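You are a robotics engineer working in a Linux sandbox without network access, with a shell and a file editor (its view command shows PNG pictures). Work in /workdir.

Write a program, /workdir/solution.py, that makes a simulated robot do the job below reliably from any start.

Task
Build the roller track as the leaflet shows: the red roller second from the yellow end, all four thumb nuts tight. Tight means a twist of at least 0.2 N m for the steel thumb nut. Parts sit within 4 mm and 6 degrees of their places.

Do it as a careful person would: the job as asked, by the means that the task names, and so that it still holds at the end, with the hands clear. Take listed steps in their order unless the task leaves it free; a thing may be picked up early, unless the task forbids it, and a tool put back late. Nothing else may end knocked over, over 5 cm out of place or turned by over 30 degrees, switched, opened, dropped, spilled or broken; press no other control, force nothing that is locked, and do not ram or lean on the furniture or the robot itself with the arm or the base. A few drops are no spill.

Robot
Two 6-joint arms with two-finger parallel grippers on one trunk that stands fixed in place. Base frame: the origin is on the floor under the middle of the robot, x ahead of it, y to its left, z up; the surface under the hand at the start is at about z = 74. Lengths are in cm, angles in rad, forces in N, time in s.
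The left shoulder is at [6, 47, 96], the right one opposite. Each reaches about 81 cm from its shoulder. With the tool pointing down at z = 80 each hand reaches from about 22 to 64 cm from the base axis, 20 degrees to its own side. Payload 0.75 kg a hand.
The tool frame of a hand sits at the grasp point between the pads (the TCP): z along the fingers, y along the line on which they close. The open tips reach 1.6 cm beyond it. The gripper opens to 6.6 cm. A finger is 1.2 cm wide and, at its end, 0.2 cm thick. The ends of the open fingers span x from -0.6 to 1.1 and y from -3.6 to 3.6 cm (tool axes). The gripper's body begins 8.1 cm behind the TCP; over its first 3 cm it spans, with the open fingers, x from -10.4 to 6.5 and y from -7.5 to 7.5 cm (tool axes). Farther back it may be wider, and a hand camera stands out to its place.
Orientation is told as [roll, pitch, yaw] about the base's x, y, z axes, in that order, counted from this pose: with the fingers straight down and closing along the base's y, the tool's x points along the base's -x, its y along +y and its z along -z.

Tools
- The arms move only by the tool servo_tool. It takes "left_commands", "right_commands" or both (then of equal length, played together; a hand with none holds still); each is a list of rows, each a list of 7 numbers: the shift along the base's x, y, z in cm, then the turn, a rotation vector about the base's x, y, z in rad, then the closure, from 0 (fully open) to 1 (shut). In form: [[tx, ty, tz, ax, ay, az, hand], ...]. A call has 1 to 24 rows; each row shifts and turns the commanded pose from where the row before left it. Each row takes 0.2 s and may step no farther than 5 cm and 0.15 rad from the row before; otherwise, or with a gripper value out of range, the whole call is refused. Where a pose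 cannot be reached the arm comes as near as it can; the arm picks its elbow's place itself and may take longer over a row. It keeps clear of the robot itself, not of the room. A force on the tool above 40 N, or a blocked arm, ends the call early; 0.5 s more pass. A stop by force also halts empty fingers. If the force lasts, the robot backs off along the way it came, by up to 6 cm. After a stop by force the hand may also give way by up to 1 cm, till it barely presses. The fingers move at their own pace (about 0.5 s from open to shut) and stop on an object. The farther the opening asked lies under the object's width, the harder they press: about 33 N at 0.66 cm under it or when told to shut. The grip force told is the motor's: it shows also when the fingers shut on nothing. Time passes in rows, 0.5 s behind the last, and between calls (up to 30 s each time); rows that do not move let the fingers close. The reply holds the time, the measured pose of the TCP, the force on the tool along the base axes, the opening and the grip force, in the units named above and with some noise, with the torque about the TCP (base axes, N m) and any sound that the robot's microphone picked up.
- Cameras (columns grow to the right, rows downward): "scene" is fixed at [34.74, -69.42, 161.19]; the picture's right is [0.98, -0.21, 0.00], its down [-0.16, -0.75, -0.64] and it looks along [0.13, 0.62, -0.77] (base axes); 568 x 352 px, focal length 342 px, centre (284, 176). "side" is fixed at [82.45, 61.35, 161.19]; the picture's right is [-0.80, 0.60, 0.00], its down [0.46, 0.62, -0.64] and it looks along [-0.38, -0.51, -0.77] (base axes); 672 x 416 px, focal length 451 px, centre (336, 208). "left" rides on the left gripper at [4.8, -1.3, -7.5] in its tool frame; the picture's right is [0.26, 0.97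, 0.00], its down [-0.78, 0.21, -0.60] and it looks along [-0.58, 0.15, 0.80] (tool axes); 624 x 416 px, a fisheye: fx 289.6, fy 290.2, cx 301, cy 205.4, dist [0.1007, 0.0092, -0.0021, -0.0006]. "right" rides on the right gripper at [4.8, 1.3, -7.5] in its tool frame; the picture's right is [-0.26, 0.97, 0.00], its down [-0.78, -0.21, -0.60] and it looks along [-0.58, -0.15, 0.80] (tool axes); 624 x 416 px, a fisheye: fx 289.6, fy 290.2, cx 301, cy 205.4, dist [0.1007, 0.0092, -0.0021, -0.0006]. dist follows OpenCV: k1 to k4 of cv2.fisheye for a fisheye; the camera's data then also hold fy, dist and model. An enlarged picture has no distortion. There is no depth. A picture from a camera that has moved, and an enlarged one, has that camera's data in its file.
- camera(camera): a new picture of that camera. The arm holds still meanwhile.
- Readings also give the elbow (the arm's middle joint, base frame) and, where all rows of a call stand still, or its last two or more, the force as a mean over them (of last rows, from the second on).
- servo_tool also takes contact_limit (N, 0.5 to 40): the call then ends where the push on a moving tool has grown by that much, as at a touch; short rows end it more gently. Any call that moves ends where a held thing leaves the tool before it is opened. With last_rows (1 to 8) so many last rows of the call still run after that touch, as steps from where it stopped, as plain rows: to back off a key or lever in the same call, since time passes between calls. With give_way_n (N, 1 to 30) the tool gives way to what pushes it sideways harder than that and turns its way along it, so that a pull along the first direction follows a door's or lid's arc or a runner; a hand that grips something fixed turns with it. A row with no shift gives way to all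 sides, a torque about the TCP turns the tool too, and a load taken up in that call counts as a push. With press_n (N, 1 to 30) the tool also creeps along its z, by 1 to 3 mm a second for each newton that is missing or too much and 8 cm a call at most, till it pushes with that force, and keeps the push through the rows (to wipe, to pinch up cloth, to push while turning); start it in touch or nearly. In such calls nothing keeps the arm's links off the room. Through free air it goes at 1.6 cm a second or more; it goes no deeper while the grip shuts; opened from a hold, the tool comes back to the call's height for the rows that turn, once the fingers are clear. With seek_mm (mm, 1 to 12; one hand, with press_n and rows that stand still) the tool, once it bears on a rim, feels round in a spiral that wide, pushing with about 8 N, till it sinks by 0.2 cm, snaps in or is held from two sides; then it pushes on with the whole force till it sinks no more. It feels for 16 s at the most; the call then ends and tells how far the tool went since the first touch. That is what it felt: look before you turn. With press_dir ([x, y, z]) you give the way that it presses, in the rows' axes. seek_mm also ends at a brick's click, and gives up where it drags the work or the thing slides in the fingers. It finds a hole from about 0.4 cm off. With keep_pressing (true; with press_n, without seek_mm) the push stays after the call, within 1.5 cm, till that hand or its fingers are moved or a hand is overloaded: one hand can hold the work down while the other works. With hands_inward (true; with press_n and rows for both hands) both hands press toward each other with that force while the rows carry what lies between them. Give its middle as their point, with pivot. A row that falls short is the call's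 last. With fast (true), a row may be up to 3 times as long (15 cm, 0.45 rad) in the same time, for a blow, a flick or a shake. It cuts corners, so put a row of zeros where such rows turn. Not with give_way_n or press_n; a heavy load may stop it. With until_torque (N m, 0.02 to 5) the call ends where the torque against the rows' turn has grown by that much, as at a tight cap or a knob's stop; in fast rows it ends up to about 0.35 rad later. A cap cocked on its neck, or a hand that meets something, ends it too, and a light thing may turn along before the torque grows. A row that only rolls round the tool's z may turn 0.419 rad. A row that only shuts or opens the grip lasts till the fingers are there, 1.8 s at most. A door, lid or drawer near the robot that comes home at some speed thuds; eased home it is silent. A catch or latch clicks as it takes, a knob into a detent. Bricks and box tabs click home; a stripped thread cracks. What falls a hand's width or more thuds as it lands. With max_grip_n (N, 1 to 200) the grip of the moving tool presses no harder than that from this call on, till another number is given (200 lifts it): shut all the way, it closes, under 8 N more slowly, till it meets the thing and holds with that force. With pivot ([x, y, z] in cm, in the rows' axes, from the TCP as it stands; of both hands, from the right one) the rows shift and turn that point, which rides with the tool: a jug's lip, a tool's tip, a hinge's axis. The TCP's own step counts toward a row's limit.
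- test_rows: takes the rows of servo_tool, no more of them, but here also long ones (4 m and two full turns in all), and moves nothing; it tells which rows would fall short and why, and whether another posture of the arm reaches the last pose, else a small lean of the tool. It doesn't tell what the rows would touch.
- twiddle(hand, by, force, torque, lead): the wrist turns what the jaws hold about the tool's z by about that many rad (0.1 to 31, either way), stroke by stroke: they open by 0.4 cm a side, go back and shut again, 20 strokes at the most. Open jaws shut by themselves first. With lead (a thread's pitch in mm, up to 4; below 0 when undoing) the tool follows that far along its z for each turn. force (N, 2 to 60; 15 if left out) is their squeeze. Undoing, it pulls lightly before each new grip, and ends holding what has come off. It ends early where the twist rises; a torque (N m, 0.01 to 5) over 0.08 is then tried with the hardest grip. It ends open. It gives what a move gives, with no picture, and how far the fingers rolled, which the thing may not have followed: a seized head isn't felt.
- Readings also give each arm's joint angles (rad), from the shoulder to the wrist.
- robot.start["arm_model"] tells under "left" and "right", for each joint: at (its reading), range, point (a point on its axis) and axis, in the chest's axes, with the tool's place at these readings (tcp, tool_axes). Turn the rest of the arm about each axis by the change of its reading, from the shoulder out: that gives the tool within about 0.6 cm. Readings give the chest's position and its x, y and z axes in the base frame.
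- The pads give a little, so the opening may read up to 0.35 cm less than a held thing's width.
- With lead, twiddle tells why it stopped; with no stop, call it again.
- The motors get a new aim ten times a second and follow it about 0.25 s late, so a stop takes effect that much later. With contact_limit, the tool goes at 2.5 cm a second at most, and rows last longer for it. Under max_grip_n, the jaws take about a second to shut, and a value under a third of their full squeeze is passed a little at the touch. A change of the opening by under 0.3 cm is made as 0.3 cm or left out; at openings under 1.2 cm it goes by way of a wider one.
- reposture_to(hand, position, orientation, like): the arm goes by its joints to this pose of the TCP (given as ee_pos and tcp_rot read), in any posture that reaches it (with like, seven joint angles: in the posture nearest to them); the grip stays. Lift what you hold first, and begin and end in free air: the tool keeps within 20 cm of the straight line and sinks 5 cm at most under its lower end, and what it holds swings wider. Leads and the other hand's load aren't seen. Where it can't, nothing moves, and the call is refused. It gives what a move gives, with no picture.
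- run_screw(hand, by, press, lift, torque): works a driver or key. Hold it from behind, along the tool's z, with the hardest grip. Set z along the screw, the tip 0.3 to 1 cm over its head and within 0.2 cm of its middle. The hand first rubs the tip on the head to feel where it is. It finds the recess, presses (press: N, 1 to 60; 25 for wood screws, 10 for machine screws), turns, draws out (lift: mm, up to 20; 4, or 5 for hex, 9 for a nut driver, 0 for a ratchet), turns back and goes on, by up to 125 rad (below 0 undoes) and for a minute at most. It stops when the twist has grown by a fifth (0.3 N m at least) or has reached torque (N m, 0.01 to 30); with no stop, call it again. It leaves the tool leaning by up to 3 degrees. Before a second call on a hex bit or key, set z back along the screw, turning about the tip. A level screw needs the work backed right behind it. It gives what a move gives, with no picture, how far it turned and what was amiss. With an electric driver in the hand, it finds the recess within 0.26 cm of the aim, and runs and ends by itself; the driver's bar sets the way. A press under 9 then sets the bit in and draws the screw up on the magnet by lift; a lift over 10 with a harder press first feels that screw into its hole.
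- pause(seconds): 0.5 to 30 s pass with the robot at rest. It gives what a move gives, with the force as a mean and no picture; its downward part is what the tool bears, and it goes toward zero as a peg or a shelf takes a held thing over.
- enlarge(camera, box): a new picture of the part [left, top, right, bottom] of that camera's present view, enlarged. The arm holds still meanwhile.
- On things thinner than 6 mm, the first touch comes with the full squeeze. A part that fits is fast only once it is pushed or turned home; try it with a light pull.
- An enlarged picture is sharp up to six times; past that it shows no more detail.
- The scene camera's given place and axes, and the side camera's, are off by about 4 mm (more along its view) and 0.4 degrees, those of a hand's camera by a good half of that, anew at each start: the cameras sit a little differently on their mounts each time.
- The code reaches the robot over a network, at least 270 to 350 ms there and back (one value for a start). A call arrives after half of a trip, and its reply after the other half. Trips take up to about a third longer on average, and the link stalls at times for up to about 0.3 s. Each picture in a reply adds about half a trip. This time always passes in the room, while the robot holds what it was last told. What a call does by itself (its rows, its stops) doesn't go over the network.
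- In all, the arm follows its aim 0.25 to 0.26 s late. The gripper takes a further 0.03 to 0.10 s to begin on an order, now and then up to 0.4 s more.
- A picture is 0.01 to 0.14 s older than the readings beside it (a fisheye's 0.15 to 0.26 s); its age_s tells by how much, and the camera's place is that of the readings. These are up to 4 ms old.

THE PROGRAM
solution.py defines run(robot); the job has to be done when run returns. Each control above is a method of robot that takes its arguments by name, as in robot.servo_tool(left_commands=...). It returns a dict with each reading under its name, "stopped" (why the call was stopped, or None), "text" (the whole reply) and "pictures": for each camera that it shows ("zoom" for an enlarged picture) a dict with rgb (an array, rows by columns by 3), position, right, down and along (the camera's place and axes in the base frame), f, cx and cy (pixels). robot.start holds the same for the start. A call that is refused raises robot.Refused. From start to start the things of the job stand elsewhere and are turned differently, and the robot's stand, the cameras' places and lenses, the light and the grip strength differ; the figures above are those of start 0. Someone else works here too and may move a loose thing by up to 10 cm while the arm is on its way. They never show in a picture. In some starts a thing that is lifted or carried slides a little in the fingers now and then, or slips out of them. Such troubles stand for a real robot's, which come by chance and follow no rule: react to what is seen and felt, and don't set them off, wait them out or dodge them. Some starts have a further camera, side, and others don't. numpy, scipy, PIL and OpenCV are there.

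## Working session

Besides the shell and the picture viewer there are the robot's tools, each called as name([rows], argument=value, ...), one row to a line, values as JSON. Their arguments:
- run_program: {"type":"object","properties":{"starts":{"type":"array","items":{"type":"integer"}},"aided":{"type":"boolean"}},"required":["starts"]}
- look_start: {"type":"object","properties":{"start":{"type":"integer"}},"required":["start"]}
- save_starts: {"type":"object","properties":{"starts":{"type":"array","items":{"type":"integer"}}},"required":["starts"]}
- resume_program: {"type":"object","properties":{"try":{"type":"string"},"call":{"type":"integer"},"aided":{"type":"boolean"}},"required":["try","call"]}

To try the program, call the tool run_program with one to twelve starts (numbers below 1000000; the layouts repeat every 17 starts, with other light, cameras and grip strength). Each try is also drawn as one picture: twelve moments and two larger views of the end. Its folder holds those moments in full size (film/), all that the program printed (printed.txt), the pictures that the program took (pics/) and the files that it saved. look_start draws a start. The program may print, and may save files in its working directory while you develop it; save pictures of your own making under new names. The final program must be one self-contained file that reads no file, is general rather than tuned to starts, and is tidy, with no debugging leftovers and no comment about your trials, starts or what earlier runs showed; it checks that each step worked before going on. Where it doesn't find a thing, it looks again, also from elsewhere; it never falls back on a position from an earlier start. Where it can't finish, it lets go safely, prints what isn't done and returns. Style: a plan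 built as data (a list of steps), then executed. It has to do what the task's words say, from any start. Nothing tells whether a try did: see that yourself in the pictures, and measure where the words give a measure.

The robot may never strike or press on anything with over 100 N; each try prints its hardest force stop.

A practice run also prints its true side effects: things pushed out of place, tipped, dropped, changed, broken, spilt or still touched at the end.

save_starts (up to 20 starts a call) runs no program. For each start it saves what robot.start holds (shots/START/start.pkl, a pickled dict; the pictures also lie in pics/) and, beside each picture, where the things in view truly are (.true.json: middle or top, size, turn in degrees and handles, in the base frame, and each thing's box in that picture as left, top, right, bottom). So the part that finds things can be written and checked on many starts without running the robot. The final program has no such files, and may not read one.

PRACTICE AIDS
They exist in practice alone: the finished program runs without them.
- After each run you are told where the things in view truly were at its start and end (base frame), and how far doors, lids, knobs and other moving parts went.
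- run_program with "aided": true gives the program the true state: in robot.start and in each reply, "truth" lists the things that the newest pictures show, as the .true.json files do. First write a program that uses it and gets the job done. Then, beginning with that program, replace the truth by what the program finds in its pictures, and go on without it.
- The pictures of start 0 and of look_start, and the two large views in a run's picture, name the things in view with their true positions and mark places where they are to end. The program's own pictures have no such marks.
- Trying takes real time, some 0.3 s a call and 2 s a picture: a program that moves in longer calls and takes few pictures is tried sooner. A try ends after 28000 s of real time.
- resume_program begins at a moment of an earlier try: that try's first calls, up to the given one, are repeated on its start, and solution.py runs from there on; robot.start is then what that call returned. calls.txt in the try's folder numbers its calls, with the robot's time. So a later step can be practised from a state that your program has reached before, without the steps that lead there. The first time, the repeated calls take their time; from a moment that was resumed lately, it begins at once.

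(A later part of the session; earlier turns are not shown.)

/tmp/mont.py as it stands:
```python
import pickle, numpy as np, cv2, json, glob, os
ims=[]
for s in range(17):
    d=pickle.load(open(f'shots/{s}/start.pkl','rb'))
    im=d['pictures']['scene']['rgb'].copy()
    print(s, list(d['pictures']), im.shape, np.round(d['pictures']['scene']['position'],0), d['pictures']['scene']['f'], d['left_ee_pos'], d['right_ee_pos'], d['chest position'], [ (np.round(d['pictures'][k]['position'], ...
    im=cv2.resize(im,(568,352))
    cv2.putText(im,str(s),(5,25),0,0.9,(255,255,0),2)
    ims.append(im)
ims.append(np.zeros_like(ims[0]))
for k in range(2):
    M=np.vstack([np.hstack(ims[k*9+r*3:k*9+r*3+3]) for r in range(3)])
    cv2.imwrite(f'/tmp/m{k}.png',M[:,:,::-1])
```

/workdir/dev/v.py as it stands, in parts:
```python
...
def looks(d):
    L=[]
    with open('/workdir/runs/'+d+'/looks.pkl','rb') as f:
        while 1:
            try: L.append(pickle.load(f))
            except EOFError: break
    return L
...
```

```bash
cd /workdir/dev; cat src/g_hands.py src/h_plan.py
```

```text
# ---------------------------------------------------------------- handling

STROKE = 2.7
TIGHT = 0.2
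WRIST_FRICTION = 0.05
# Poses from the frame's middle (x, y, z, yaw) that show it well once it stands near.
NEAR_VIEWS = ((0, 10, 18, 0), (0, 18, 14, -1.57))


class Builder(Watcher):
    """The actions that the plan is made of. Each checks its own outcome and raises Trouble if it failed."""

    def hover(self, hand, tool, least):
        """Brings the open hand over a pose, clear of all things, and takes a picture from there."""
        arm, rise = self.rig.arms[hand], self.clear_rise(tool, least)
        self.park(self.rig.arms[OTHER[hand]])
        arm.order_opening(FULL_OPENING)
        arm.follow(arm.route(within_reach(hand, shifted(tool, rise * Z)), EMPTY_HEIGHT))
        return arm.look()

    def grip(self, arm, part, take):
        """Lowers the hand round a part and shuts it."""
        kind, held = part.kind, inverse(take) @ part.placed
        width = np.ptp(carry(held, kind.hull())[:, 1]) if kind.round_about is None else kind.size[1]
        arm.open_to(min(width + 1.3, FULL_OPENING))
        for rise, tolerance in ((kind.size[2] / 2 - kind.tips + 1.5, 0.25), (0, 0.16)):
            arm.move(shifted(take, rise * Z))
            arm.settle(shifted(take, rise * Z), tolerance, tries=2)
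        arm.open_to(0)
        report("   opening", "%.2f" % arm.opening, self.rig.reply[arm.hand + "_gripper_force"], 10 * (arm.tool - take)[:3, 3])
        if abs(arm.opening - kind.gripped - width + kind.size[1]) > 0.14:
            raise Trouble(f"the grip on the {kind.name} failed")
        part.held, part.holder, part.taken, part.opening = inverse(arm.tool) @ part.placed, arm, arm.tool, arm.opening
        part.held[1, 3] = 0

    def take(self, part, target, mounting=False):
        """Grips a part so that it can be left at the target; gives the arm and the tool's pose there."""
        kind = part.kind
        for examined in (False, True):
            hold = self.bench.best_hold(part, part.placed, target, mounting)
            if hold is None:
                raise Trouble(f"no hand can carry the {kind.name} there")
            report("TAKE", kind.name, hold.hand, "%.2f" % hold.cost, part.placed[:3, 3], "to", target[:3, 3], "mounting" * mounting)
            picture = self.hover(hold.hand, hold.take, 4.5)
            seen = self.see_part(picture, part, part.placed, 0.42, 0.6, 0.2)
            if seen is not None and (examined or self.stands_upright(picture, kind, seen)):
                arm, take = self.rig.arms[hold.hand], seen @ inverse(part.placed) @ hold.take
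                part.placed = seen
                self.grip(arm, part, take)
                self.see_held(arm.look(), part)
                return arm, hold.leave
            if not examined:
                self.put_right(part, hold.hand)
        raise Trouble(f"the {kind.name} is not where it was")

    def put_right(self, part, hand):
        """Looks at a part from all sides, and turns it upright if it has tipped over."""
        for _ in range(5):
            yaw, angle = self.examine(part, hand)
            if angle == 0:
                return
            hold = self.bench.turning_hold(part, yaw, angle)
            if hold is None:
                break
            self.turn_over(part, hold)
            hand = hold.hand
        raise Trouble(f"the {part.kind.name} cannot be set upright")

    def turn_over(self, part, hold):
        arm = self.rig.arms[hold.hand]
        report("TURN", part.kind.name, hold.hand, "%.2f" % hold.cost, hold.take[:3, 3], hold.take[:3, 2], hold.leave[:3, 3], hold.leave[:3, 2])
        self.hover(hold.hand, hold.take, 4.5)
        self.grip(arm, part, hold.take)
        self.carry_to(arm, part, shifted(hold.leave, CLEARANCE * Z))
        self.touch_down(arm, part, hold.leave)
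        part.placed, part.held = arm.tool @ part.held, None
        arm.open_to(arm.opening + 0.9)
        arm.move(shifted(arm.tool, -3 * arm.tool[:3, 2]), 0.7)
        self.withdraw(arm, arm.opening)

    def withdraw(self, arm, opening):
        arm.open_to(opening)
        arm.move(within_reach(arm.hand, shifted(arm.tool, 4.5 * Z)))

    def let_go(self, arm, part, gap):
        part.placed, part.held = part.kind.upright(arm.tool @ part.held), None
        self.withdraw(arm, part.kind.size[1] + gap)

    def look_at_held(self, arm, part):
        if abs(arm.opening - part.opening) > 0.5:
            raise Trouble(f"the {part.kind.name} has slipped out of the hand")
        picture = arm.look()
        self.see_held(picture, part)
        return picture

    def carry_to(self, arm, part, goal):
        tools = self.bench.low_way(arm, part, goal)
        report("   carry", len(tools), np.array([tool[2, 3] for tool in tools]))
        end = within_reach(arm.hand, tools[-1])
        arm.follow(arm.line(arm.tool, within_reach(arm.hand, tools[0]), 1.5) + arm.through(tools[1:]) + arm.line(end, goal, 1.5))

    def bring_over(self, arm, part, leave, rise):
        """Carries the held part to above its target, and measures there how it sits in the hand."""
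        self.carry_to(arm, part, within_reach(arm.hand, shifted(leave, rise * Z)))
        return self.look_at_held(arm, part)

    @staticmethod
    def aim(part, target, leave):
        """The tool's pose, near the planned one, that puts the held part on its target."""
        now = leave @ part.held
        if part.kind.round_about is None:
            ways = [target @ spin for spin, _ in part.kind.spins()]
            return max(ways, key=lambda placed: dot(placed[:3, 0], now[:3, 0])) @ inverse(part.held)
        mine, wanted = now[:3, part.kind.round_about], target[:3, part.kind.round_about]
        turn = rotation(np.cross(mine, wanted) * np.sign(dot(mine, wanted)))
        return pose(target[:3, 3], turn @ now[:3, :3]) @ inverse(part.held)

    def touch_down(self, arm, part, goal):
        arm.move(shifted(goal, 0.6 * Z))
        for depth in (0.1, 0.3):
            arm.move(shifted(goal, -depth * Z), 0.7, touching=True)
            report("   lay", 10 * (arm.tool - goal)[:3, 3], arm.lead * 1000)
        if arm.tool[2, 3] > goal[2, 3] + 0.8:
            raise Trouble(f"something is in the way of the {part.kind.name}")
        arm.relax()

    def lay_down(self, arm, part, target, leave):
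        self.bring_over(arm, part, leave, CLEARANCE + 0.3)
        self.touch_down(arm, part, self.aim(part, target, leave))
        self.let_go(arm, part, 1.0)

    def transfer(self, part, target):
        """Takes a part from the table and lays it down elsewhere on it."""
        arm, leave = self.take(part, target)
        self.lay_down(arm, part, target, leave)
        arm.open_to(FULL_OPENING)
        part.placed = self.see_part(arm.look(), part, flat(*part.placed[:2, 3], heading(part.placed), target[2, 3]), 0.42)
        if part.placed is None:
            raise Trouble(f"the {part.kind.name} does not lie where it was laid")

    def make_ready(self, part):
        """Lays a part where it is out of the frame's way, and where the hand that will mount it can take it."""
        for _ in range(4):
            now = self.bench.ready_cost(part, part.placed)
            cost, spot = self.bench.next_spot(part) if now > 1.5 else (np.inf, None)
            if cost >= now:
                break
            self.transfer(part, spot)
        if self.bench.ready_cost(part, part.placed) == np.inf:
            raise Trouble(f"the {part.kind.name} cannot be brought within reach")

    def lay_ready(self, kind):
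        for part in sorted(self.bench.loose(kind), key=lambda part: part.placed[0, 3]):
            self.make_ready(part)

    def wiggle(self, arm, goal, radius, turn):
        """Circles round a pose that lies below the touch, and turns to and fro."""
        path = []
        for share in np.linspace(0, 1, 21):
            angle, size = 3 * 2 * np.pi * share, min(1, 0.4 + share, 12 * (1 - share))
            offset = size * radius * np.array([np.cos(angle), np.sin(angle), 0])
            swung = pose(goal[:3, 3] + offset, rotation(size * turn * np.sin(angle / 1.5) * Z) @ goal[:3, :3])
            path.append(self.calibration.joints(arm.hand, swung))
        arm.follow(path, touching=True)

    def line_up(self, arm, part, leave):
        """Holds the part just above its seat; gives the tool's pose that would seat it."""
        kind = part.kind
        for _ in range(3):
            goal = self.aim(part, self.bench.seat_of(part), leave)
            above = shifted(goal, (kind.entry + 0.45) * Z)
            arm.move(above)
            arm.settle(above, 0.13, kind.size[0] / 3, 5)
            self.look_at_held(arm, part)
            if np.linalg.norm((self.aim(part, self.bench.seat_of(part), leave) - goal)[:3, 3]) < 0.15:
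                break
        return goal

    def press_in(self, arm, part, goal):
        """Lowers the held part onto its pins or into its slots; tells whether it has gone home."""
        kind, seat = part.kind, self.bench.seat_of(part)
        for depth in (kind.entry - 0.7, -0.2)[kind is NUT:]:
            pressed = shifted(goal, depth * Z)
            arm.move(pressed, 1.0, touching=True)
            for radius in (0.2, 0.28, 0.35, 0.42, None):
                short = (arm.tool @ part.held)[2, 3] - seat[2, 3] - depth
                report("   insert", kind.name, "%.1f" % depth, radius, round(short, 2), 10 * (arm.tool - goal)[:2, 3], arm.lead * 1000)
                if short < 0.44:
                    break
                if radius is None:
                    return False
                # A soft arm that presses down also slides outward, so the circle is shifted against that.
                pressed = shifted(pressed, np.clip((goal - arm.tool)[:3, 3], -0.25, 0.25) * (1, 1, 0))
                self.wiggle(arm, pressed, radius, radius / 10)
                self.calibration.loosen_frame(0.04, 0.002)
        arm.move(goal, touching=True)
        arm.relax()
        self.look_at_held(arm, part)
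        shift, turn = misplacement(kind, arm.tool @ part.held, seat)
        report("   pressed", "%.2f %.3f" % (shift, turn))
        return shift < 0.4 and turn < (0.15 if kind is NUT else 0.05)

    def set_in(self, arm, part, leave):
        kind = part.kind
        rise = 5.3 if kind is NUT else kind.entry + 2.0
        for _ in range(3):
            if not self.check_frame(self.bring_over(arm, part, leave, rise)):
                arm.move(within_reach(arm.hand, shifted(leave, (rise + 3) * Z + 6 * leave[:3, 0])))
                self.check_frame(self.look_at_held(arm, part))
            if self.press_in(arm, part, self.line_up(arm, part, leave)):
                return self.let_go(arm, part, 0.7)
        raise Trouble(f"the {kind.name} does not go in")

    def check_seated(self, picture, part):
        seat = self.bench.seat_of(part)
        seen = self.see_part(picture, part, seat, 0.38, 0.3, 0.2)
        shift, turn = (np.inf, np.inf) if seen is None else misplacement(part.kind, seen, seat)
        report("   seated", part.kind.name, "%.2f %.3f" % (shift, turn))
        if shift > 0.4 or turn > 0.1:
            part.mounted = part.tight = False
            raise Trouble(f"the {part.kind.name} is not in its place")

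    def mount(self, part):
        self.make_ready(part)
        arm, leave = self.take(part, self.bench.seat_of(part), mounting=True)
        self.set_in(arm, part, leave)
        part.mounted = True
        arm.open_to(FULL_OPENING)
        picture = arm.look()
        self.calibration.loosen_frame(0.03, 0.002)
        self.check_frame(picture)
        self.check_seated(picture, part)

    def straddle(self, arm, part, clearance, behind=0.0):
        """Sets the upright fingers round a nut on its stud, with their tips this far above the rail."""
        axes = rotation(np.cross(arm.tool[:3, 2], -Z)) @ arm.tool[:3, :3]
        place = carry(self.calibration.frame(), np.r_[part.seat[:2, 3], RAIL_TOP + clearance + FINGERTIP])
        goal = pose(place - behind * axes[:, 0], axes)
        report("   straddle", 10 * (arm.tool - goal)[:3, 3])
        if np.linalg.norm((arm.tool - goal)[:3, 3] * (1, 1, 0.7)) > 0.17:
            arm.move(goal)
            arm.settle(goal, 0.13, 1.0)
            arm.relax()

    def wind_back(self, arm, angle):
        """Lifts the hand off the nut and turns it to a wrist angle."""
        self.withdraw(arm, 4.2)
        arm.fix_command()
        arm.roll(angle)

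    def run_down(self, arm, part):
        """Spins a nut down, stroke by stroke, until it meets the rail."""
        self.wind_back(arm, -STROKE)
        for _ in range(10):
            self.straddle(arm, part, 0.6)
            arm.order_opening(0)
            stopped = arm.roll(STROKE, 0.245, until_torque=0.1)
            report("   stroke", stopped, "%.2f %.2f" % (arm.joints[5], arm.opening), self.rig.reply[arm.hand + "_ft_torque"])
            if stopped or abs(arm.opening - NUT.gripped) > 0.3:
                return
            arm.order_opening(4.2)
            arm.roll(-STROKE)

    def snug(self, arm, part):
        """Turns a nut on in short steps; gives the twist that it bore."""
        self.wind_back(arm, -0.5)
        self.straddle(arm, part, 0.35, 0.15)
        arm.order_opening(0)
        twists = [0.0]
        for angle in -0.5 + 0.06 * np.arange(1, 13):
            if arm.roll(angle, rest=3) or abs(arm.opening - NUT.gripped) > 0.14:
                break
            twists.append(self.rig.reply[arm.hand + "_ft_torque"][2] - WRIST_FRICTION)
            if min(twists[-2:]) > 1.3 * TIGHT:
                break
        report("   snug", [round(each, 2) for each in twists], self.rig.reply[arm.hand + "_gripper_force"], arm.opening)
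        return max(map(min, zip(twists, twists[1:])), default=0.0)

    def tighten(self, part):
        seat = self.bench.seat_of(part)
        hold = self.bench.best_hold(part, seat, seat, mounting=True)
        if hold is None:
            raise Trouble("no hand reaches the thumb nut")
        arm, twist = self.rig.arms[hold.hand], 0.0
        self.check_frame(self.hover(hold.hand, hold.take, 4.5))
        for margin in (1.2, 1.15, 1.1, 1.0):
            if twist < TIGHT / 2:
                self.run_down(arm, part)
            twist = max(twist, self.snug(arm, part))
            if twist >= margin * TIGHT:
                break
        self.withdraw(arm, 4.2)
        if twist < TIGHT:
            raise Trouble("the thumb nut does not get tight")
        part.tight = True
        arm.open_to(FULL_OPENING)
        picture = arm.look()
        self.check_frame(picture)
        self.check_seated(picture, part)

    def wall_grip(self, hand):
        """The tool's pose, in the frame's axes, that pinches the near wall on this hand's side."""
        frame, heights, points = self.calibration.frame(), self.bench.heights(), hand_points(3.8)
        end, near = np.sign(frame[1, 0]) * SIDE[hand], -np.sign(frame[0, 1])
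        pinch = pose((STUD_X * end, 8.65 * near, WALL_TOP - 1.4), rotation(np.pi / 2 * (1 + end) * Z))
        options = [pinch @ pose(axes=rotation(tilt * Y) @ np.diag([1.0, -1.0, -1.0])) for tilt in np.arange(0, -0.7, -0.1)]
        return min(options, key=lambda grip: self.bench.tool_cost(hand, frame @ grip, heights, points) + 3 * grip[2, 2])

    def slide_frame(self, grips):
        """Slides the gripped frame along its way."""
        frame = self.calibration.frame()
        for place in self.bench.way[1:]:
            start, count = frame, int(np.linalg.norm((place - frame)[:2, 3]) / 4) + 1
            for share in np.linspace(0, 1, count + 1)[1:]:
                frame = between(start, place, share)
                self.calibration.put_frame(frame, 0.4, 0.02)
                paths = {arm: [arm.joints] + arm.line(arm.tool, frame @ grip, 1.0) for arm, grip in grips.items()}
                self.rig.play({arm: [joints + arm.lead for joints in path] for arm, path in paths.items()}, touching=True)
                if any(np.linalg.norm((arm.tool - frame @ grip)[:3, 3]) > 2 for arm, grip in grips.items()):
                    raise Trouble("the frame does not follow")

    def draw_frame(self):
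        """Pinches the frame's near wall with both hands and draws it to the front of the table."""
        bench, arms = self.bench, self.rig.arms.values()
        self.survey()
        if any(bench.in_lane(part, part.placed) for part in bench.parts if not part.mounted) \
                or np.linalg.norm((self.calibration.frame() - bench.way[0])[:2, 3]) > 1.5:
            raise Trouble("the frame's way is not free")
        frame, grips = self.calibration.frame(), {arm: self.wall_grip(arm.hand) for arm in arms}
        for arm in arms:
            arm.order_opening(3.8)
            arm.follow(arm.route(within_reach(arm.hand, shifted(frame @ grips[arm], 7 * Z)), 90))
        for rise in (3.9, 3.9, 0, 0):
            self.rig.play({arm: arm.commands(arm.line(arm.tool, shifted(frame @ grips[arm], rise * Z), 2.0)) for arm in arms})
        try:
            for arm in arms:
                arm.open_to(0)
            if any(abs(arm.opening - 2.25) > 0.3 for arm in arms):
                raise Trouble("the grip on the frame failed")
            self.slide_frame({arm: inverse(frame) @ arm.tool for arm in arms})
        finally:
            self.rig.play({arm: arm.commands([arm.joints]) for arm in arms})
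            for arm in arms:
                arm.open_to(4.2)
            self.rig.play({arm: arm.commands(arm.line(arm.tool, within_reach(arm.hand, shifted(arm.tool, 9 * Z)), 2.5))
                           for arm in arms})
        bench.lane[:] = 0
        if not all([self.check_frame(picture) for picture in self.frame_views(NEAR_VIEWS)]) or not bench.frame_is_near():
            raise Trouble("the frame has not come near enough")

    def inspect(self):
        """Looks at the finished track from both sides."""
        pictures = list(self.frame_views(NEAR_VIEWS + ((-6, 6, 16, 0),)))
        for picture in pictures:
            self.check_frame(picture)
        for part in self.bench.parts:
            seat = self.bench.seat_of(part)
            self.check_seated(max(pictures, key=lambda picture: self.clearness(picture, part.kind, seat)), part)

    def free_hands(self):
        """Lays down what is still held where it was taken from, and moves both hands out of the way."""
        for part in self.bench.parts:
            if part.held is not None:
                arm = part.holder
                try:
                    if abs(arm.opening - part.opening) < 0.5:
                        self.lay_down(arm, part, part.placed, self.aim(part, part.placed, part.taken))
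                finally:
                    part.held = None
        for arm in self.rig.arms.values():
            if arm.tool[2, 3] < EMPTY_HEIGHT + 3:
                self.withdraw(arm, min(max(arm.opening, 2.4) + 1.0, FULL_OPENING))
            arm.order_opening(FULL_OPENING)
        for arm in self.rig.arms.values():
            self.park(arm)


# ---------------------------------------------------------------- the plan

TRIES_PER_STEP = 5


@dataclass(eq=False)
class Step:
    """One thing to do. A step is passed over while `done` holds."""
    title: str
    action: Callable
    done: Callable = lambda: False


def build_plan(builder):
    bench = builder.bench
    plan = [Step("find the frame and the parts", builder.survey),
            Step("find a way for the frame", bench.plan_drag, bench.frame_is_near)]
    plan += [Step(f"lay each {kind.name} ready", partial(builder.lay_ready, kind), bench.frame_is_near)
             for kind in (RAIL, END_STOP, ENTRY_BLOCK, NUT, RED_ROLLER, PLAIN_ROLLER)]
    plan += [Step("draw the frame nearer", builder.draw_frame, bench.frame_is_near)]
    for kind in LEAFLET:
        for number, part in enumerate((part for part in bench.parts if part.kind is kind), 1):
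            plan.append(Step(f"mount {kind.name} {number}", partial(builder.mount, part), partial(getattr, part, "mounted")))
            if kind is NUT:
                plan.append(Step(f"tighten {kind.name} {number}", partial(builder.tighten, part), partial(getattr, part, "tight")))
    return plan + [Step("check the track", builder.inspect)]


def work_through(plan):
    """Does the steps that are not done yet; gives the one that failed, or None."""
    for step in plan:
        if not step.done():
            try:
                report("STEP", step.title)
                step.action()
            except Trouble as trouble:
                print(f"{step.title}: {trouble}")
                report("TROUBLE", step.title, trouble)
                return step
    return None


def execute(plan, builder):
    """After a failed step the hands are freed and the plan is taken up from the top, with a fresh look."""
    failures = Counter()
    while True:
        failed = work_through(plan)
        for _ in range(2):
            if work_through([Step("free the hands", builder.free_hands)]) is None:
                break
        failures[failed] += 1
        if failed is None or failures[failed] == TRIES_PER_STEP:
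            return failed


def run(robot):
    builder = Builder(robot)
    plan = build_plan(builder)
    if execute(plan, builder) is None:
        print("The roller track is built, and its four thumb nuts are tight.")
    else:
        print("Not done: " + "; ".join(step.title for step in plan[1:] if not step.done()))
```

```bash
cd /workdir/dev; cat x0.py; cat v.py q1.py q4.py q5.py sv.py
```

```text
import pickle, time, os, json, traceback
np.set_printoptions(precision=1,suppress=True,linewidth=200)
STATE={}
def report(*a):
    with open('report.txt','a') as f: print('%4d %6.1f'%(STATE.get('calls',0),STATE['rig'].reply['time_s']) if 'rig' in STATE else '',*a,file=f)
    if a[0]=='STEP' and 'builder' in STATE and 'calls' in STATE: save_state(STATE['builder'],a[1])
_call=Rig.call
def call2(self,tool,**k):
    STATE['rig']=self
    r=_call(self,tool,**k); self.last=r; STATE['calls']=STATE.get('calls',0)+1
    extra=[l for l in r['text'].split('\n') if l and not l.startswith(('left_','right_','chest','time','stops so far','left joints allow','right joints allow'))]
    if extra and tool not in('camera','enlarge'): report('NOTE',' | '.join(extra))
    return r
Rig.call=call2
_look=Arm.look
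def flush():
    if 'pic' in STATE:
        p,meta=STATE.pop('pic'); meta['fits']=[(Outline(p,s,T,o).pixels.astype(np.float32),T) for s,T,o in p.fits]
        with open('looks.pkl','ab') as f: pickle.dump(meta,f)
def look2(self):
    flush(); p=_look(self); c=self.rig.calibration; shot=dict(self.rig.last['pictures'][self.hand]); b=STATE.get('builder')
    shot['rgb']=cv2.imencode('.png',shot['rgb'])[1]
    STATE['pic']=p,dict(call=STATE['calls'],hand=self.hand,shot=shot,joints=p.joints,camera=c.camera(self.hand,p.joints),mount=c.mount(self.hand),opening=self.opening,truth=self.rig.last.get('truth'),frame=c.frame(),cal=(c.state.copy(),c.covariance.copy()),parts=[(q.kind.name,b.bench.place_of(q),q.held,q.mounted) for q in b.bench.parts] if b else [])
    return p
Arm.look=look2
def save_state(b,tag):
    S=dict(cal=b.calibration.__dict__,calibrated=b.calibrated,arms={h:(a.lead,a.closure,a.command) for h,a in b.rig.arms.items()},bench={k:v for k,v in b.bench.__dict__.items() if k not in('parts','calibration')},parts=[{**p.__dict__,'kind':p.kind.name,'holder':p.holder and p.holder.hand} for p in b.bench.parts],calls=STATE['calls'],reply={k:v for k,v in b.rig.reply.items() if k!='pictures'},tag=tag)
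    import zlib
    open(f'state_{STATE["calls"]:04d}.pkl','wb').write(zlib.compress(pickle.dumps(S)))
def load_state(robot,blob):
    import zlib
    S=pickle.loads(zlib.decompress(blob)); b=Builder.__new__(Builder); c=Calibration.__new__(Calibration); c.__dict__=S['cal']
    b.calibration=c; b.calibrated=S['calibrated']; b.rig=Rig.__new__(Rig); b.rig.robot=robot; b.rig.reply=S['reply']; b.rig.calibration=c; b.rig.arms={h:Arm(b.rig,h) for h in HANDS}
    for h,a in b.rig.arms.items(): a.lead,a.closure,a.command=S['arms'][h]
    b.bench=Bench(c); b.bench.__dict__.update(S['bench'])
    for p,q in zip(b.bench.parts,S['parts']): p.__dict__.update({**q,'kind':p.kind,'holder':b.rig.arms.get(q['holder'])})
    STATE.update(calls=S['calls'],builder=b,rig=b.rig,tag=S['tag']); return b
_init=Builder.__init__
def init2(self,robot): _init(self,robot); STATE['builder']=self
Builder.__init__=init2
_run=run
def run(robot):
    t0=time.time()
    try:
        if 'BLOB' in globals():
            b=load_state(robot,BLOB()); plan=build_plan(b); i=[s.title for s in plan].index(STATE['tag']) if STATE['tag']!='free the hands' else None
            if 'test' in globals(): test(b)
            else:
                f=work_through(plan[i:]) if i is not None else 1
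                work_through([Step("free the hands", b.free_hands)])
                if f: print(execute(plan,b))
        else: _run(robot)
    except Exception: report(traceback.format_exc()); print(traceback.format_exc()[-600:])
    flush(); print('end real %.0f cpu %.0f calls %d'%(time.time()-t0,time.process_time(),STATE.get('calls',0)))
# usage: v.py run_dir call[,call..] [cols] [scale] [crop]
import sys,pickle,cv2,numpy as np
from mont import *
def looks(d):
    L=[]
    with open('/workdir/runs/'+d+'/looks.pkl','rb') as f:
        while 1:
            try: L.append(pickle.load(f))
            except EOFError: break
    return L
if __name__=='__main__':
    ims=[]; sc=float(sys.argv[3]) if len(sys.argv)>3 else 1; crop=eval(sys.argv[4]) if len(sys.argv)>4 else None
    for spec in sys.argv[1].split('+'):
      d,cs=spec.split(':'); L={m['call']:m for m in looks(d)}
      for c in cs.split(','):
        raw=c.endswith('r'); m=L[int(c.rstrip('r'))]; im=cv2.imdecode(m['shot']['rgb'],1)[:,:,::-1]; im=cv2.resize(im,None,fx=sc,fy=sc,interpolation=cv2.INTER_CUBIC)
        for (px,T),col in zip([] if raw else m['fits'],[(255,0,255),(0,255,0),(255,255,0),(0,0,255)]*20):
            for u in px: cv2.circle(im,tuple(np.round(((u+.5)*sc-.5)*16).astype(int)),9,col,-1,cv2.LINE_AA,4)
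        if crop: im=im[int(crop[1]*sc):int(crop[3]*sc),int(crop[0]*sc):int(crop[2]*sc)].copy()
        cv2.putText(im,d[-3:]+':'+c,(4,14),0,.5,(0,255,255),1); ims.append(im)
    n=int(sys.argv[2]) if len(sys.argv)>2 else 2
    h=max(i.shape[0] for i in ims); w=max(i.shape[1] for i in ims)
    ims=[np.pad(i,((0,h-i.shape[0]),(0,w-i.shape[1]),(0,0))) for i in ims]
    while len(ims)%n: ims.append(ims[0]*0)
    cv2.imwrite('/tmp/v.png',np.vstack([np.hstack(ims[i:i+n]) for i in range(0,len(ims),n)]))
# true vs believed offset of the held part from its seat, at each look while held above the frame
from ld import *
from v import looks
import sys
NAMES={'guide rail':RAIL,'end stop':END_STOP,'entry block':ENTRY_BLOCK,'brake roller':RED_ROLLER,'plain roller':PLAIN_ROLLER,'steel thumb nut':NUT}
KN={k.name:k for k in LEAFLET}; SEATS=[s for k,ss in LEAFLET.items() for s in ss]
def rows(d):
  L=looks(d); F=None
  for m in L:
    T=m['truth']
    if not T: continue
    for t in T:
        if t['name']=='track frame': F=flat(*t['centre'][:2],np.radians(t['yaw']))
    for i,(n,pl,held,mo) in enumerate(m['parts']):
        if held is not None and m['fits']:
            bel=m['camera']@m['fits'][0][1]; seat=m['frame']@SEATS[i]
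            if np.linalg.norm((bel-seat)[:2,3])>1.5: continue
            c=[t for t in T if NAMES.get(t['name']) is KN[n]]
            if not c: continue
            t=min(c,key=lambda t:np.linalg.norm(np.array(t['centre'])-bel[:3,3]))
            Ft=flat(*F[:2,3],heading(m['frame']))
            yield m['call'],n,m['hand'],(bel-seat)[:3,3]*10,(np.array(t['centre'])-(Ft@SEATS[i])[:3,3])*10,t['yaw'],t['tilt'],np.degrees(heading(bel)),np.degrees(heading(m['frame']))
if __name__=='__main__':
  np.set_printoptions(precision=1)
  for r in rows(sys.argv[1]):
    if len(sys.argv)<3 or sys.argv[2] in r[1]: print(*r[:7],'%.1f %.1f'%r[7:])
from ld import *
from v import looks
def pic(m):
    s=dict(m['shot']); s['rgb']=cv2.imdecode(s['rgb'],1); p=Picture(s); p.mask_fingers(m['mount'],m['opening'],0.03); p.hand=m['hand']; p.joints=m['joints']; p.fits=[]; return p
def nut2(rd=1.2,zd=-0.2,rc=0.62,top=0.71,bot=-0.71):
    shape = Shape()
    shape.ring(top * Z, Z, rd-0.03, "rim", ANY, count=48)
    shape.ring(top * Z, Z, 0.3, "hole", LIGHT, count=24)
    shape.rod((zd+0.1) * Z, (top-0.15) * Z, rd,gap=.15)
    shape.ring(zd * Z, -Z, rd-0.03, "rim", ANY, count=36)
    shape.rod((bot+.08) * Z, (zd-0.08) * Z, rc,gap=.12)
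    shape.ring(bot * Z, -Z, rc, "rim", ANY, count=24)
    shape.ring(bot * Z, -Z, 0.3, "hole", LIGHT, count=16)
    shape.boxes+=[((-0.83, -0.83, zd), (0.83, 0.83, top)),((-1.1, -0.45, zd), (1.1, 0.45, top)),((-.45, -1.1, zd), (.45, 1.1, top)),((-.45,-.45,bot),(.45,.45,zd))]
    return shape
if __name__=='__main__':
    L={m['call']:m for m in looks('017_start202')}; ims=[]
    for c in (210,300):
        m=L[c]; p=pic(m); V=inverse(m['camera']); best=None
        for yaw in np.arange(0,6.28,.52):
            g=V@flat(26.2,-3.9,yaw,75.22)@pose(axes=rotation(np.pi/2*Y))
            f=search_shape(p,nut2(),g,spread((.1,.5,.5),(.25,.02,.001)))
            if best is None or f.quality>best.quality: best=f
        print(best.quality,best.count,m['camera']@best.placed)
        for sh in (None,nut2()):
            im=draw(p,sh,best.placed,sc=8); u=(p.project(best.placed[:3,3])*8).astype(int); ims.append(im[u[1]-300:u[1]+300,u[0]-300:u[0]+300])
    mont(ims,2,'/tmp/v.png',0.9)
from ld import *
from v import looks
np.set_printoptions(precision=1)
for d in sys.argv[1:]:
    L=looks(d); seen={}
    for m in L:
        if not m['truth']: continue
        for t in m['truth']:
            n={'guide rail':'rail','brake roller':'red roller','steel thumb nut':'thumb nut'}.get(t['name'],t['name'])
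            P=[pl[:3,3] if held is None else (m['camera']@inverse(m['mount'])@held)[:3,3] for k,pl,held,mo in m['parts'] if k==n and pl is not None]
            if n=='track frame': P=[m['frame'][:3,3]+4*Z]
            if P and m['call']>35:
                e=np.linalg.norm(np.array(P)-t['centre'],axis=1).min()
                key=(n,tuple(t['centre']))
                if e>2 and key not in seen: seen[key]=1; print(d,m['call'],n,t['centre'],'tilt',t['tilt'],'off %.1f'%e)
# offline replay of the surveys in logged runs
from q4 import *
import ld,re,zlib
LOGS=[]
ld.report=lambda *a:LOGS.append(' '.join(map(str,a)))
NAMES={'guide rail':RAIL,'end stop':END_STOP,'entry block':ENTRY_BLOCK,'brake roller':RED_ROLLER,'plain roller':PLAIN_ROLLER,'steel thumb nut':NUT}
def stocks(run):
    "call numbers at which take_stock ran"
    out=[]
    for l in open('/workdir/runs/'+run+'/report.txt'):
        if '  candidate' in l:
            c=int(l.split()[0])
            if c not in out: out.append(c)
    return out
def mkw(run,m,L):
    w=Builder.__new__(Builder); c=Calibration.__new__(Calibration); c.state,c.covariance=[a.copy() for a in m['cal']]
    c.nominal_mount={}
    for h in HANDS:
        k=next(x for x in L if x['hand']==h); c.nominal_mount[h]=k['mount']@inverse(from_twist(k['cal'][0][c.ARM[h]][12:]))
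    w.calibration=c; w.bench=Bench(c); w.calibrated=True
    for p,(n,pl,held,mo) in zip(w.bench.parts,m['parts']): p.placed,p.mounted,p.held=pl,mo,held; p.tight=mo and p.kind is NUT and pl[2,3]<82
    return w
def replay(run,call,L=None,trust=.88):
    L=L or looks(run); i=max(j for j,m in enumerate(L) if m['call']<=call)
    S=[m for m in L[:i+1] if (m['camera']@inverse(m['mount']))[2,3]>92.5][-12:]
    w=mkw(run,L[min(i+1,len(L)-1)],L); P=[pic(m) for m in S]; LOGS.clear(); w.take_stock(P,trust)
    T={}
    for m in S:
        for t in m['truth'] or []: T[t['name'],tuple(np.round(t['centre'],0))]=t
    return w,P,list(T.values())
def show(w):
    H=np.maximum(w.bench.heights(),w.bench.ground); im=cv2.applyColorMap((np.clip((H-74)/8,0,1)**.5*255).astype(np.uint8),2); im[w.bench.table==0]//=3
    im[w.bench.lane>0]=im[w.bench.lane>0]//2+100
    return im[::-1,::-1].copy()
def one(run):
    L=looks(run); out=[]
    for c in stocks(run)[:7]:
        w,P,T=replay(run,c,L); bad=[]
        for p in w.bench.parts:
            if p.mounted: continue
            cs=[t['centre'] for t in T if NAMES.get(t['name']) is p.kind]
            e=np.nan if p.placed is None or not cs else np.linalg.norm(np.array(cs)-p.placed[:3,3],axis=1).min()
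            if not e<1.0: bad.append((p.kind.name,round(float(e),1),None if p.placed is None else p.placed[:3,3].round(1)))
        low=[]
        for a,b in zip(LOGS,LOGS[1:]):
            if 'candidate' in a:
                s=float(a.split('[')[0].split()[-1]); q=float(b.split(' q ')[1][:4])
                if (s<0.7 and q>0.45) or (s>0.55 and q<0.65): low.append('%s %.2f/%.2f'%(a.split()[1],s,q))
        out.append(f'{run} {c} {bad} {low}')
    return out
if __name__=='__main__':
    from multiprocessing import Pool
    with Pool(4) as p:
        for o in p.imap(one,sys.argv[1:]): print('\n'.join(o))
```

```bash
cd /workdir/dev; ls ../runs | tail -40 | tr '\n' ' '; echo; cat ld.py mont.py | head -60; grep -n -A22 "mount thumb nut 1" ../runs/021_start307/report.txt | cut -c1-170 | head -80
```

```text
006_start109 007_start0 007_start109 008_start0 009_start0 009_start105 009_start109 010_start0 010_start105 010_start109 011_start105 012_start105 013_start105 014_start109 015_start105 016_start105 017_start201 017_start202 017_start203 017_start204 018_start202 018_start204 019_start202 019_start204 020_start201 020_start202 020_start203 020_start204 021_start307 021_start308 021_start309 021_start310 021_start311 021_start312 021_start313 021_start314 021_start315 021_start316 021_start317 021_start318 
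import glob,pickle,sys,time
for f in sorted(glob.glob('/workdir/dev/src/*.py')): exec(compile(open(f).read(),f,'exec'))
from mont import *
np.set_printoptions(precision=2,suppress=True,linewidth=200)
def draw(p,shape,T,obst=(),sc=1,im=None,col=(255,0,255)):
    if im is None:
        im=np.clip(p.rgb,0,255).astype(np.uint8)[:,:,::-1].copy(); 
        im=cv2.resize(im,None,fx=sc,fy=sc,interpolation=cv2.INTER_CUBIC)
        cs,_=cv2.findContours(cv2.resize(p.blind,None,fx=sc,fy=sc,interpolation=0),cv2.RETR_LIST,cv2.CHAIN_APPROX_SIMPLE); cv2.drawContours(im,cs,-1,(0,200,0),1)
    if shape is not None:
        o=Outline(p,shape,T,obst)
        for u in o.pixels: cv2.circle(im,tuple(np.round(((u+.5)*sc-.5)*16).astype(int)),9,col,-1,cv2.LINE_AA,4)
    return im
def plot(series,w=900,h=260,title=''):
    im=np.full((h,w,3),255,np.uint8); lo=min(np.min(s) for s in series); hi=max(np.max(s) for s in series)+1e-9
    for s,c in zip(series,[(0,0,0),(0,0,255),(255,0,0),(0,160,0),(200,0,200),(0,150,200)]):
        P=np.c_[np.linspace(30,w-10,len(s)),h-15-(np.array(s)-lo)/(hi-lo)*(h-30)].astype(np.int32); cv2.polylines(im,[P],False,c,1,cv2.LINE_AA)
        for p in P: cv2.circle(im,tuple(p),2,c,-1)
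    cv2.putText(im,'%.1f %s'%(hi,title),(0,12),0,.45,(0,0,0)); cv2.putText(im,'%.1f'%lo,(0,h-3),0,.45,(0,0,0)); return im
import pickle,sys,numpy as np,cv2
def mont(ims,cols,path,sc=1.):
    h=max(i.shape[0] for i in ims); w=max(i.shape[1] for i in ims)
    ims=[cv2.copyMakeBorder(i,0,h-i.shape[0],0,w-i.shape[1],0) for i in ims]
    while len(ims)%cols: ims.append(np.zeros_like(ims[0]))
    M=np.vstack([np.hstack(ims[i:i+cols]) for i in range(0,len(ims),cols)])
    if sc!=1: M=cv2.resize(M,None,fx=sc,fy=sc,interpolation=cv2.INTER_AREA if sc<1 else cv2.INTER_CUBIC)
    cv2.imwrite(path,M)
def lab(im,t):
    im=im.copy(); cv2.putText(im,str(t),(4,im.shape[0]-8),0,0.55,(0,255,255),1,cv2.LINE_AA); return im
590: 756 1276.0 STEP mount thumb nut 1
591- 756 1276.0 TAKE thumb nut left 0.00 [43.6 25.4 74.7] to [30.1 10.  82.3] mounting
592- 759 1284.6   part thumb nut q 0.81 n 88 [-0.8  0.4  0.3  0.3 -0.4 -0. ]
593- 759 1284.6   holes 1.00
594- 764 1291.2    opening 2.34 30.9 [ 0.6  0.1 -1.2]
595- 765 1291.2   held thumb nut q 0.75 n 48 [-0.7  0.1 -1.2 -0.5  3.6  0.1] [0.2 0.  1.1]
596- 765 1291.2    carry 15 [77.6 77.6 79.6 81.6 83.2 83.2 83.2 83.2 83.3 84.5 85.6 85.7 85.7 85.7 85.7]
597- 767 1296.7   held thumb nut q 0.77 n 47 [ 0.8 -0.2  0.6  0.6 26.8 -0.2] [ 0.3 -0.   1.2]
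598- 767 1296.7   frame left q 0.63 n 440 [-0.1 -1.   0.4  0.7 -0.2 -0.7]
599- 769 1299.2   held thumb nut q 0.92 n 49 [ 0.6 -0.3 -1.3  0.7 32.3 -0.4] [ 0.4 -0.   1. ]
600- 770 1301.1    insert thumb nut -0.2 0.2 0.46 [ 0.5 -1.1] [ 1.5 24.7  0.  -3.6  6.3  0.1]
601- 771 1306.2    insert thumb nut -0.2 0.28 0.48 [ 0.3 -0.9] [-1.2 -6.8  6.6 -1.9  1.   5. ]
602- 772 1311.3    insert thumb nut -0.2 0.35 0.47 [-0.2 -0.3] [-0.3 -7.1  7.1 -0.9  1.   1.3]
603- 773 1316.4    insert thumb nut -0.2 0.42 0.46 [ 0.  -0.4] [ 2.  -7.7  7.9 -2.3  1.7  7.9]
604- 774 1321.4    insert thumb nut -0.2 None 0.44 [-0.3 -0. ] [ 1.5 -9.5  9.8 -2.3 -1.4 14.5]
605- 777 1323.5   held thumb nut q 0.78 n 49 [ 0.9  0.1 -1.   0.3 32.6 -0. ] [ 0.5 -0.   0.9]
606- 777 1323.5    pressed 0.41 0.063
607- 777 1323.5    carry 5 [85.7 85.7 85.7 85.7 85.7]
608- 779 1327.5   held thumb nut q 0.90 n 49 [ 0.  -0.2  0.5  0.3 -0.2 -0.5] [ 0.5 -0.1  1. ]
609- 779 1327.5   frame left q 0.67 n 434 [-0.4 -1.1 -0.1  0.1 -0.7 -3.4]
610- 781 1330.2   held thumb nut q 0.86 n 49 [-0.3  0.1  0.5 -0.4 -4.9  0.3] [ 0.5 -0.   1. ]
611- 782 1332.1    insert thumb nut -0.2 0.2 0.75 [ 2.2 -4. ] [-2.6 28.6 11.5  2.3 -0.6 -1. ]
612- 783 1337.3    insert thumb nut -0.2 0.28 0.42 [-0.3 -0.5] [ 2.1 -6.4 10.8 -3.1  0.   4.8]
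--
624: 796 1369.5 TROUBLE mount thumb nut 1 the thumb nut does not go in
625- 796 1369.5 STEP free the hands
626- 796 1369.5    carry 14 [85.9 85.9 85.9 85.9 84.8 84.  83.4 83.4 83.4 83.4 83.  81.  79.  77.8]
627- 798 1373.8   held thumb nut q 0.93 n 58 [ -2.5   0.2   1.7  -0.7 424.6   1.4] [ 0.6 -0.1  0.5]
628- 800 1377.9    lay [-0.  -1.  -0.2] [    3.4    13.7    -7.1 -6274.2    -3.7  6278.7]
629- 801 1379.0    lay [ 1.6 -2.2 -0.4] [    3.1    17.3    -2.4 -6272.5    -6.3  6279.3]
630- 807 1388.4 NOTE left hand out of reach, approached as far as the arm can: row 3 (row 3: the arm can't take that pose from this posture; short by 1.3 cm and 0.052 rad
631- 807 1388.4 STEP find the frame and the parts
632- 834 1424.2   frame right q 0.82 n 750 [ 0.7  0.7  0.3  3.3 -2.6  2.3]
633- 834 1424.2   frame left q 0.73 n 719 [0.5 1.7 0.  2.9 0.6 1.6]
634- 834 1424.2   frame right q 0.70 n 659 [-0.1  0.   0.6  1.5  0.5 -0.3]
635- 834 1424.2   frame left q 0.69 n 483 [-0.   0.9  0.7  2.5 -0.2  0. ]
636- 834 1424.2   frame right q 0.71 n 384 [ 0.8  0.9 -0.3  1.6 -2.1 -0.9]
637- 834 1424.2   frame left q 0.72 n 525 [ 0.6 -0.2  0.5 -0.6 -2.3  0.6]
638- 834 1424.2   frame right q 0.84 n 328 [-0.1 -0.8  0.2  1.   0.1  2.5]
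639- 834 1424.2   frame left q 0.70 n 217 [ 0.8 -0.2  0.9 -0.1 -1.8 -0.4]
640- 834 1424.2   frame right q 0.80 n 156 [ 0.8  0.5 -0.8 -0.7 -2.  -1.5]
641- 834 1424.2   candidate thumb nut 1.00 [44.5 24.8]
642- 834 1424.2   part thumb nut q 0.92 n 91 [-1.5 -0.  -0.1  0.1 -0.1  0. ]
643- 834 1424.2   candidate thumb nut 1.00 [ 55.8 -53.5]
644- 834 1424.2   part thumb nut q 0.95 n 91 [-1.   0.3 -0.3  0.6  0.7  0. ]
645- 834 1424.2   candidate thumb nut 0.99 [48.5 43.5]
646- 834 1424.2   part thumb nut q 0.85 n 91 [-0.2 -0.3 -0.1 -0.3  0.5  0. ]
--
649: 834 1424.2 STEP mount thumb nut 1
650- 834 1424.2 TAKE thumb nut left 0.00 [44.3 24.7 74.7] to [30.1 10.  82.3] mounting
651- 836 1432.2   part thumb nut q 0.82 n 89 [ 1.4  1.2  0.6 -0.   0.2 -0. ]
652- 836 1432.2   holes 1.00
653- 841 1438.8    opening 2.30 31.1 [-0.8  1.4 -1.7]
654- 842 1438.8   held thumb nut q 0.85 n 46 [ 0.2 -0.  -0.9 -0.4  6.3 -0. ] [0.1 0.  1.1]
655- 842 1438.8    carry 15 [77.6 78.7 80.7 82.7 83.2 83.2 83.2 83.3 83.3 84.6 85.7 85.7 85.7 85.7 85.7]
656- 844 1444.2   held thumb nut q 0.74 n 47 [ 0.4  0.  -0.6  0.1 14.6  0. ] [0.1 0.  1. ]
657- 844 1444.2   frame left q 0.64 n 446 [ 0.1 -0.2  0.6  2.  -1.6 -2.2]
658- 846 1446.6   held thumb nut q 0.89 n 47 [ 0.6 -0.3 -1.1  0.1 15.1 -0.1] [ 0.2 -0.   0.9]
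659- 847 1448.4    insert thumb nut -0.2 0.2 0.42 [0.  0.8] [-1.6 21.9  4.5  4.5 -9.7 -8.3]
660- 850 1450.6   held thumb nut q 0.77 n 47 [ 0.6 -0.2 -1.4 -0.1 18.7 -0.1] [ 0.3 -0.   0.8]
661- 850 1450.6    pressed 0.45 0.042
662- 850 1450.6    carry 6 [85.7 85.7 85.7 85.7 85.7 85.7]
663- 852 1454.5   held thumb nut q 0.80 n 46 [ 0.3 -0.1 -0.4 -0.2  9.3 -0. ] [ 0.3 -0.1  0.7]
664- 852 1454.5   frame left q 0.63 n 446 [ 0.3  0.1  0.7  2.1 -1.5 -1.9]
665- 855 1458.0   held thumb nut q 0.83 n 47 [-0.2  0.   0.1 -0.3 15.5  0.1] [ 0.3 -0.   0.7]
666- 856 1459.9    insert thumb nut -0.2 0.2 0.41 [ 1.3 -1.8] [ 2.3 24.1  4.1  2.6  4.2 -2.6]
667- 859 1462.2   held thumb nut q 0.48 n 42 [ -5.7  -0.6  -1.5   0.3 -33.8  -0.8] [-0.3 -0.1  0.6]
668- 859 1462.2    pressed 0.74 0.024
669- 859 1462.2    carry 6 [85.7 85.7 85.7 85.7 85.7 85.7]
670- 861 1466.0   held thumb nut q 0.37 n 49 [10.  -0.   4.2  0.1 29.8  0.5] [ 0.7 -0.1  1. ]
671: 861 1466.0 TROUBLE mount thumb nut 1 the thumb nut is not seen in the hand
672- 861 1466.0 STEP free the hands
673- 861 1466.0    carry 15 [85.7 85.7 85.7 85.7 85.2 84.6 83.2 83.2 83.2 83.2 83.2 82.1 80.1 78.1 77.6]
674- 863 1471.3   held thumb nut q 0.50 n 50 [  1.2   0.3  -0.6  -0.8 236.7  -0.8] [-0.  -0.1  0.6]
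675- 865 1474.9    lay [ 3.4 -1.6  5.8] [-1.9 28.7 -5.3  5.9 -1.6 -3.2]
676- 866 1476.4    lay [ 4.6 -2.   6. ] [-0.5 33.  -4.   1.3 -1.3  0.8]
677- 872 1486.9 STEP find the frame and the parts
678- 899 1521.5   frame right q 0.81 n 788 [-0.2  0.5  0.5  3.5 -0.7  0.3]
679- 899 1521.5   frame left q 0.74 n 671 [-0.   1.  -0.   2.1  0.9 -0.1]
680- 899 1521.5   frame right q 0.72 n 607 [ 0.2  0.   0.6  1.6  0.  -0.4]
```

```bash
cd /workdir/dev; python - <<'E'
from v import looks
for d in ['021_start307','021_start312']:
    L=looks(d)
    print(d,[m['call'] for m in L if any(n=='thumb nut' and h is not None for n,p,h,mo in m['parts'])])
E
diff <(sed -n '/def nut_shape/,/return shape/p' old/src2/b_shapes.py) <(sed -n '/def nut_shape/,/return shape/p' src/b_shapes.py); sed -n '/def see_held/,/def park/p' old/src2/f_watch.py
```

```text
021_start307 [126, 129, 147, 149, 165, 167, 185, 188, 191, 238, 241, 244, 289, 292, 295, 382, 385, 388, 431, 434, 765, 767, 769, 777, 779, 781, 786, 788, 791, 798, 842, 844, 846, 850, 852, 855, 859, 861, 863, 906, 908, 911, 916]
021_start312 [128, 131, 147, 149, 165, 168, 186, 189, 192, 237, 240, 585, 587, 590, 592, 599, 657, 659, 662, 667, 730, 733, 738, 745, 748, 755, 762, 770, 773, 817, 820, 823, 827, 865, 903, 941]
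1a2
>     """A knurled disc on a collar."""
5,6c6,13
<     shape.rod(-0.4 * Z, 0.5 * Z, 1.19)
<     shape.boxes.append(((-0.8, -0.8, -0.71), (0.8, 0.8, 0.71)))
---
>     shape.rod(-0.1 * Z, 0.55 * Z, 1.19)
>     shape.ring(-0.21 * Z, -Z, 1.17, "rim", ANY, count=24)
>     shape.ring(-0.71 * Z, -Z, 0.78, "rim", ANY, count=32)
>     shape.ring(-0.71 * Z, -Z, 0.35, "hole", LIGHT, count=24)
>     for angle in np.radians((22, 45, 68)):
>         x, y = np.cos(angle), np.sin(angle)
>         shape.boxes += [((-radius * x, -radius * y, low), (radius * x, radius * y, high))
>                         for radius, low, high in ((1.17, -0.21, 0.71), (0.78, -0.71, 0))]
    def see_held(self, picture, part):
        """Fits the part in the hand, and notes how it sits there."""
        kind, mount = part.kind, self.calibration.mount(picture.hand)
        guess, fit = inverse(mount) @ part.held, None
        for shifts, turns in (((0.3, 0.1, 0.25), (0.01, 0.06, 0.02)), ((1.0, 0.1, 0.5), (0.02, 0.25, 0.03))):
            if fit is None or fit.quality < 0.65:
                other = search_shape(picture, kind.shape, guess, spread(shifts, turns, inverse(part.held)))
                fit = other if fit is None or other.quality > fit.quality + 0.1 else fit
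        report("  held", kind.name, "q %.2f n %d" % (fit.quality, fit.count), to_twist(mount @ fit.placed @ inverse(part.held)) * (10, 10, 10, 1e3, 1e3, 1e3), (mount @ fit.placed)[:3, 3])
        picture.fits.append((kind.shape, fit.placed, ()))
        if fit.quality < 0.45 or fit.count < 15:
            raise Trouble(f"the {kind.name} is not seen in the hand")
        part.held = mount @ fit.placed

    def park(self, arm):
```

View /workdir/start0/pics/000_scene.png

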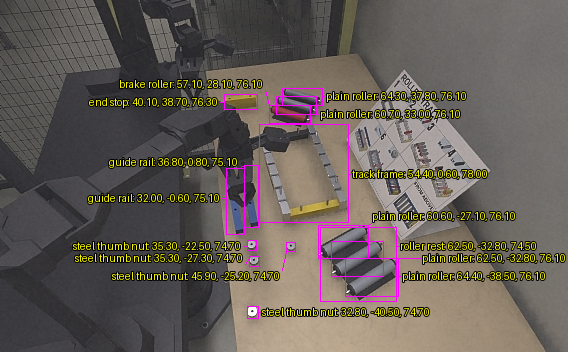

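```bash
cd /workdir/dev; python v.py 021_start307:765,767,769,777,786,842,846,859,861 3 3 "(230,130,400,290)"
```

```text
(no output)
```

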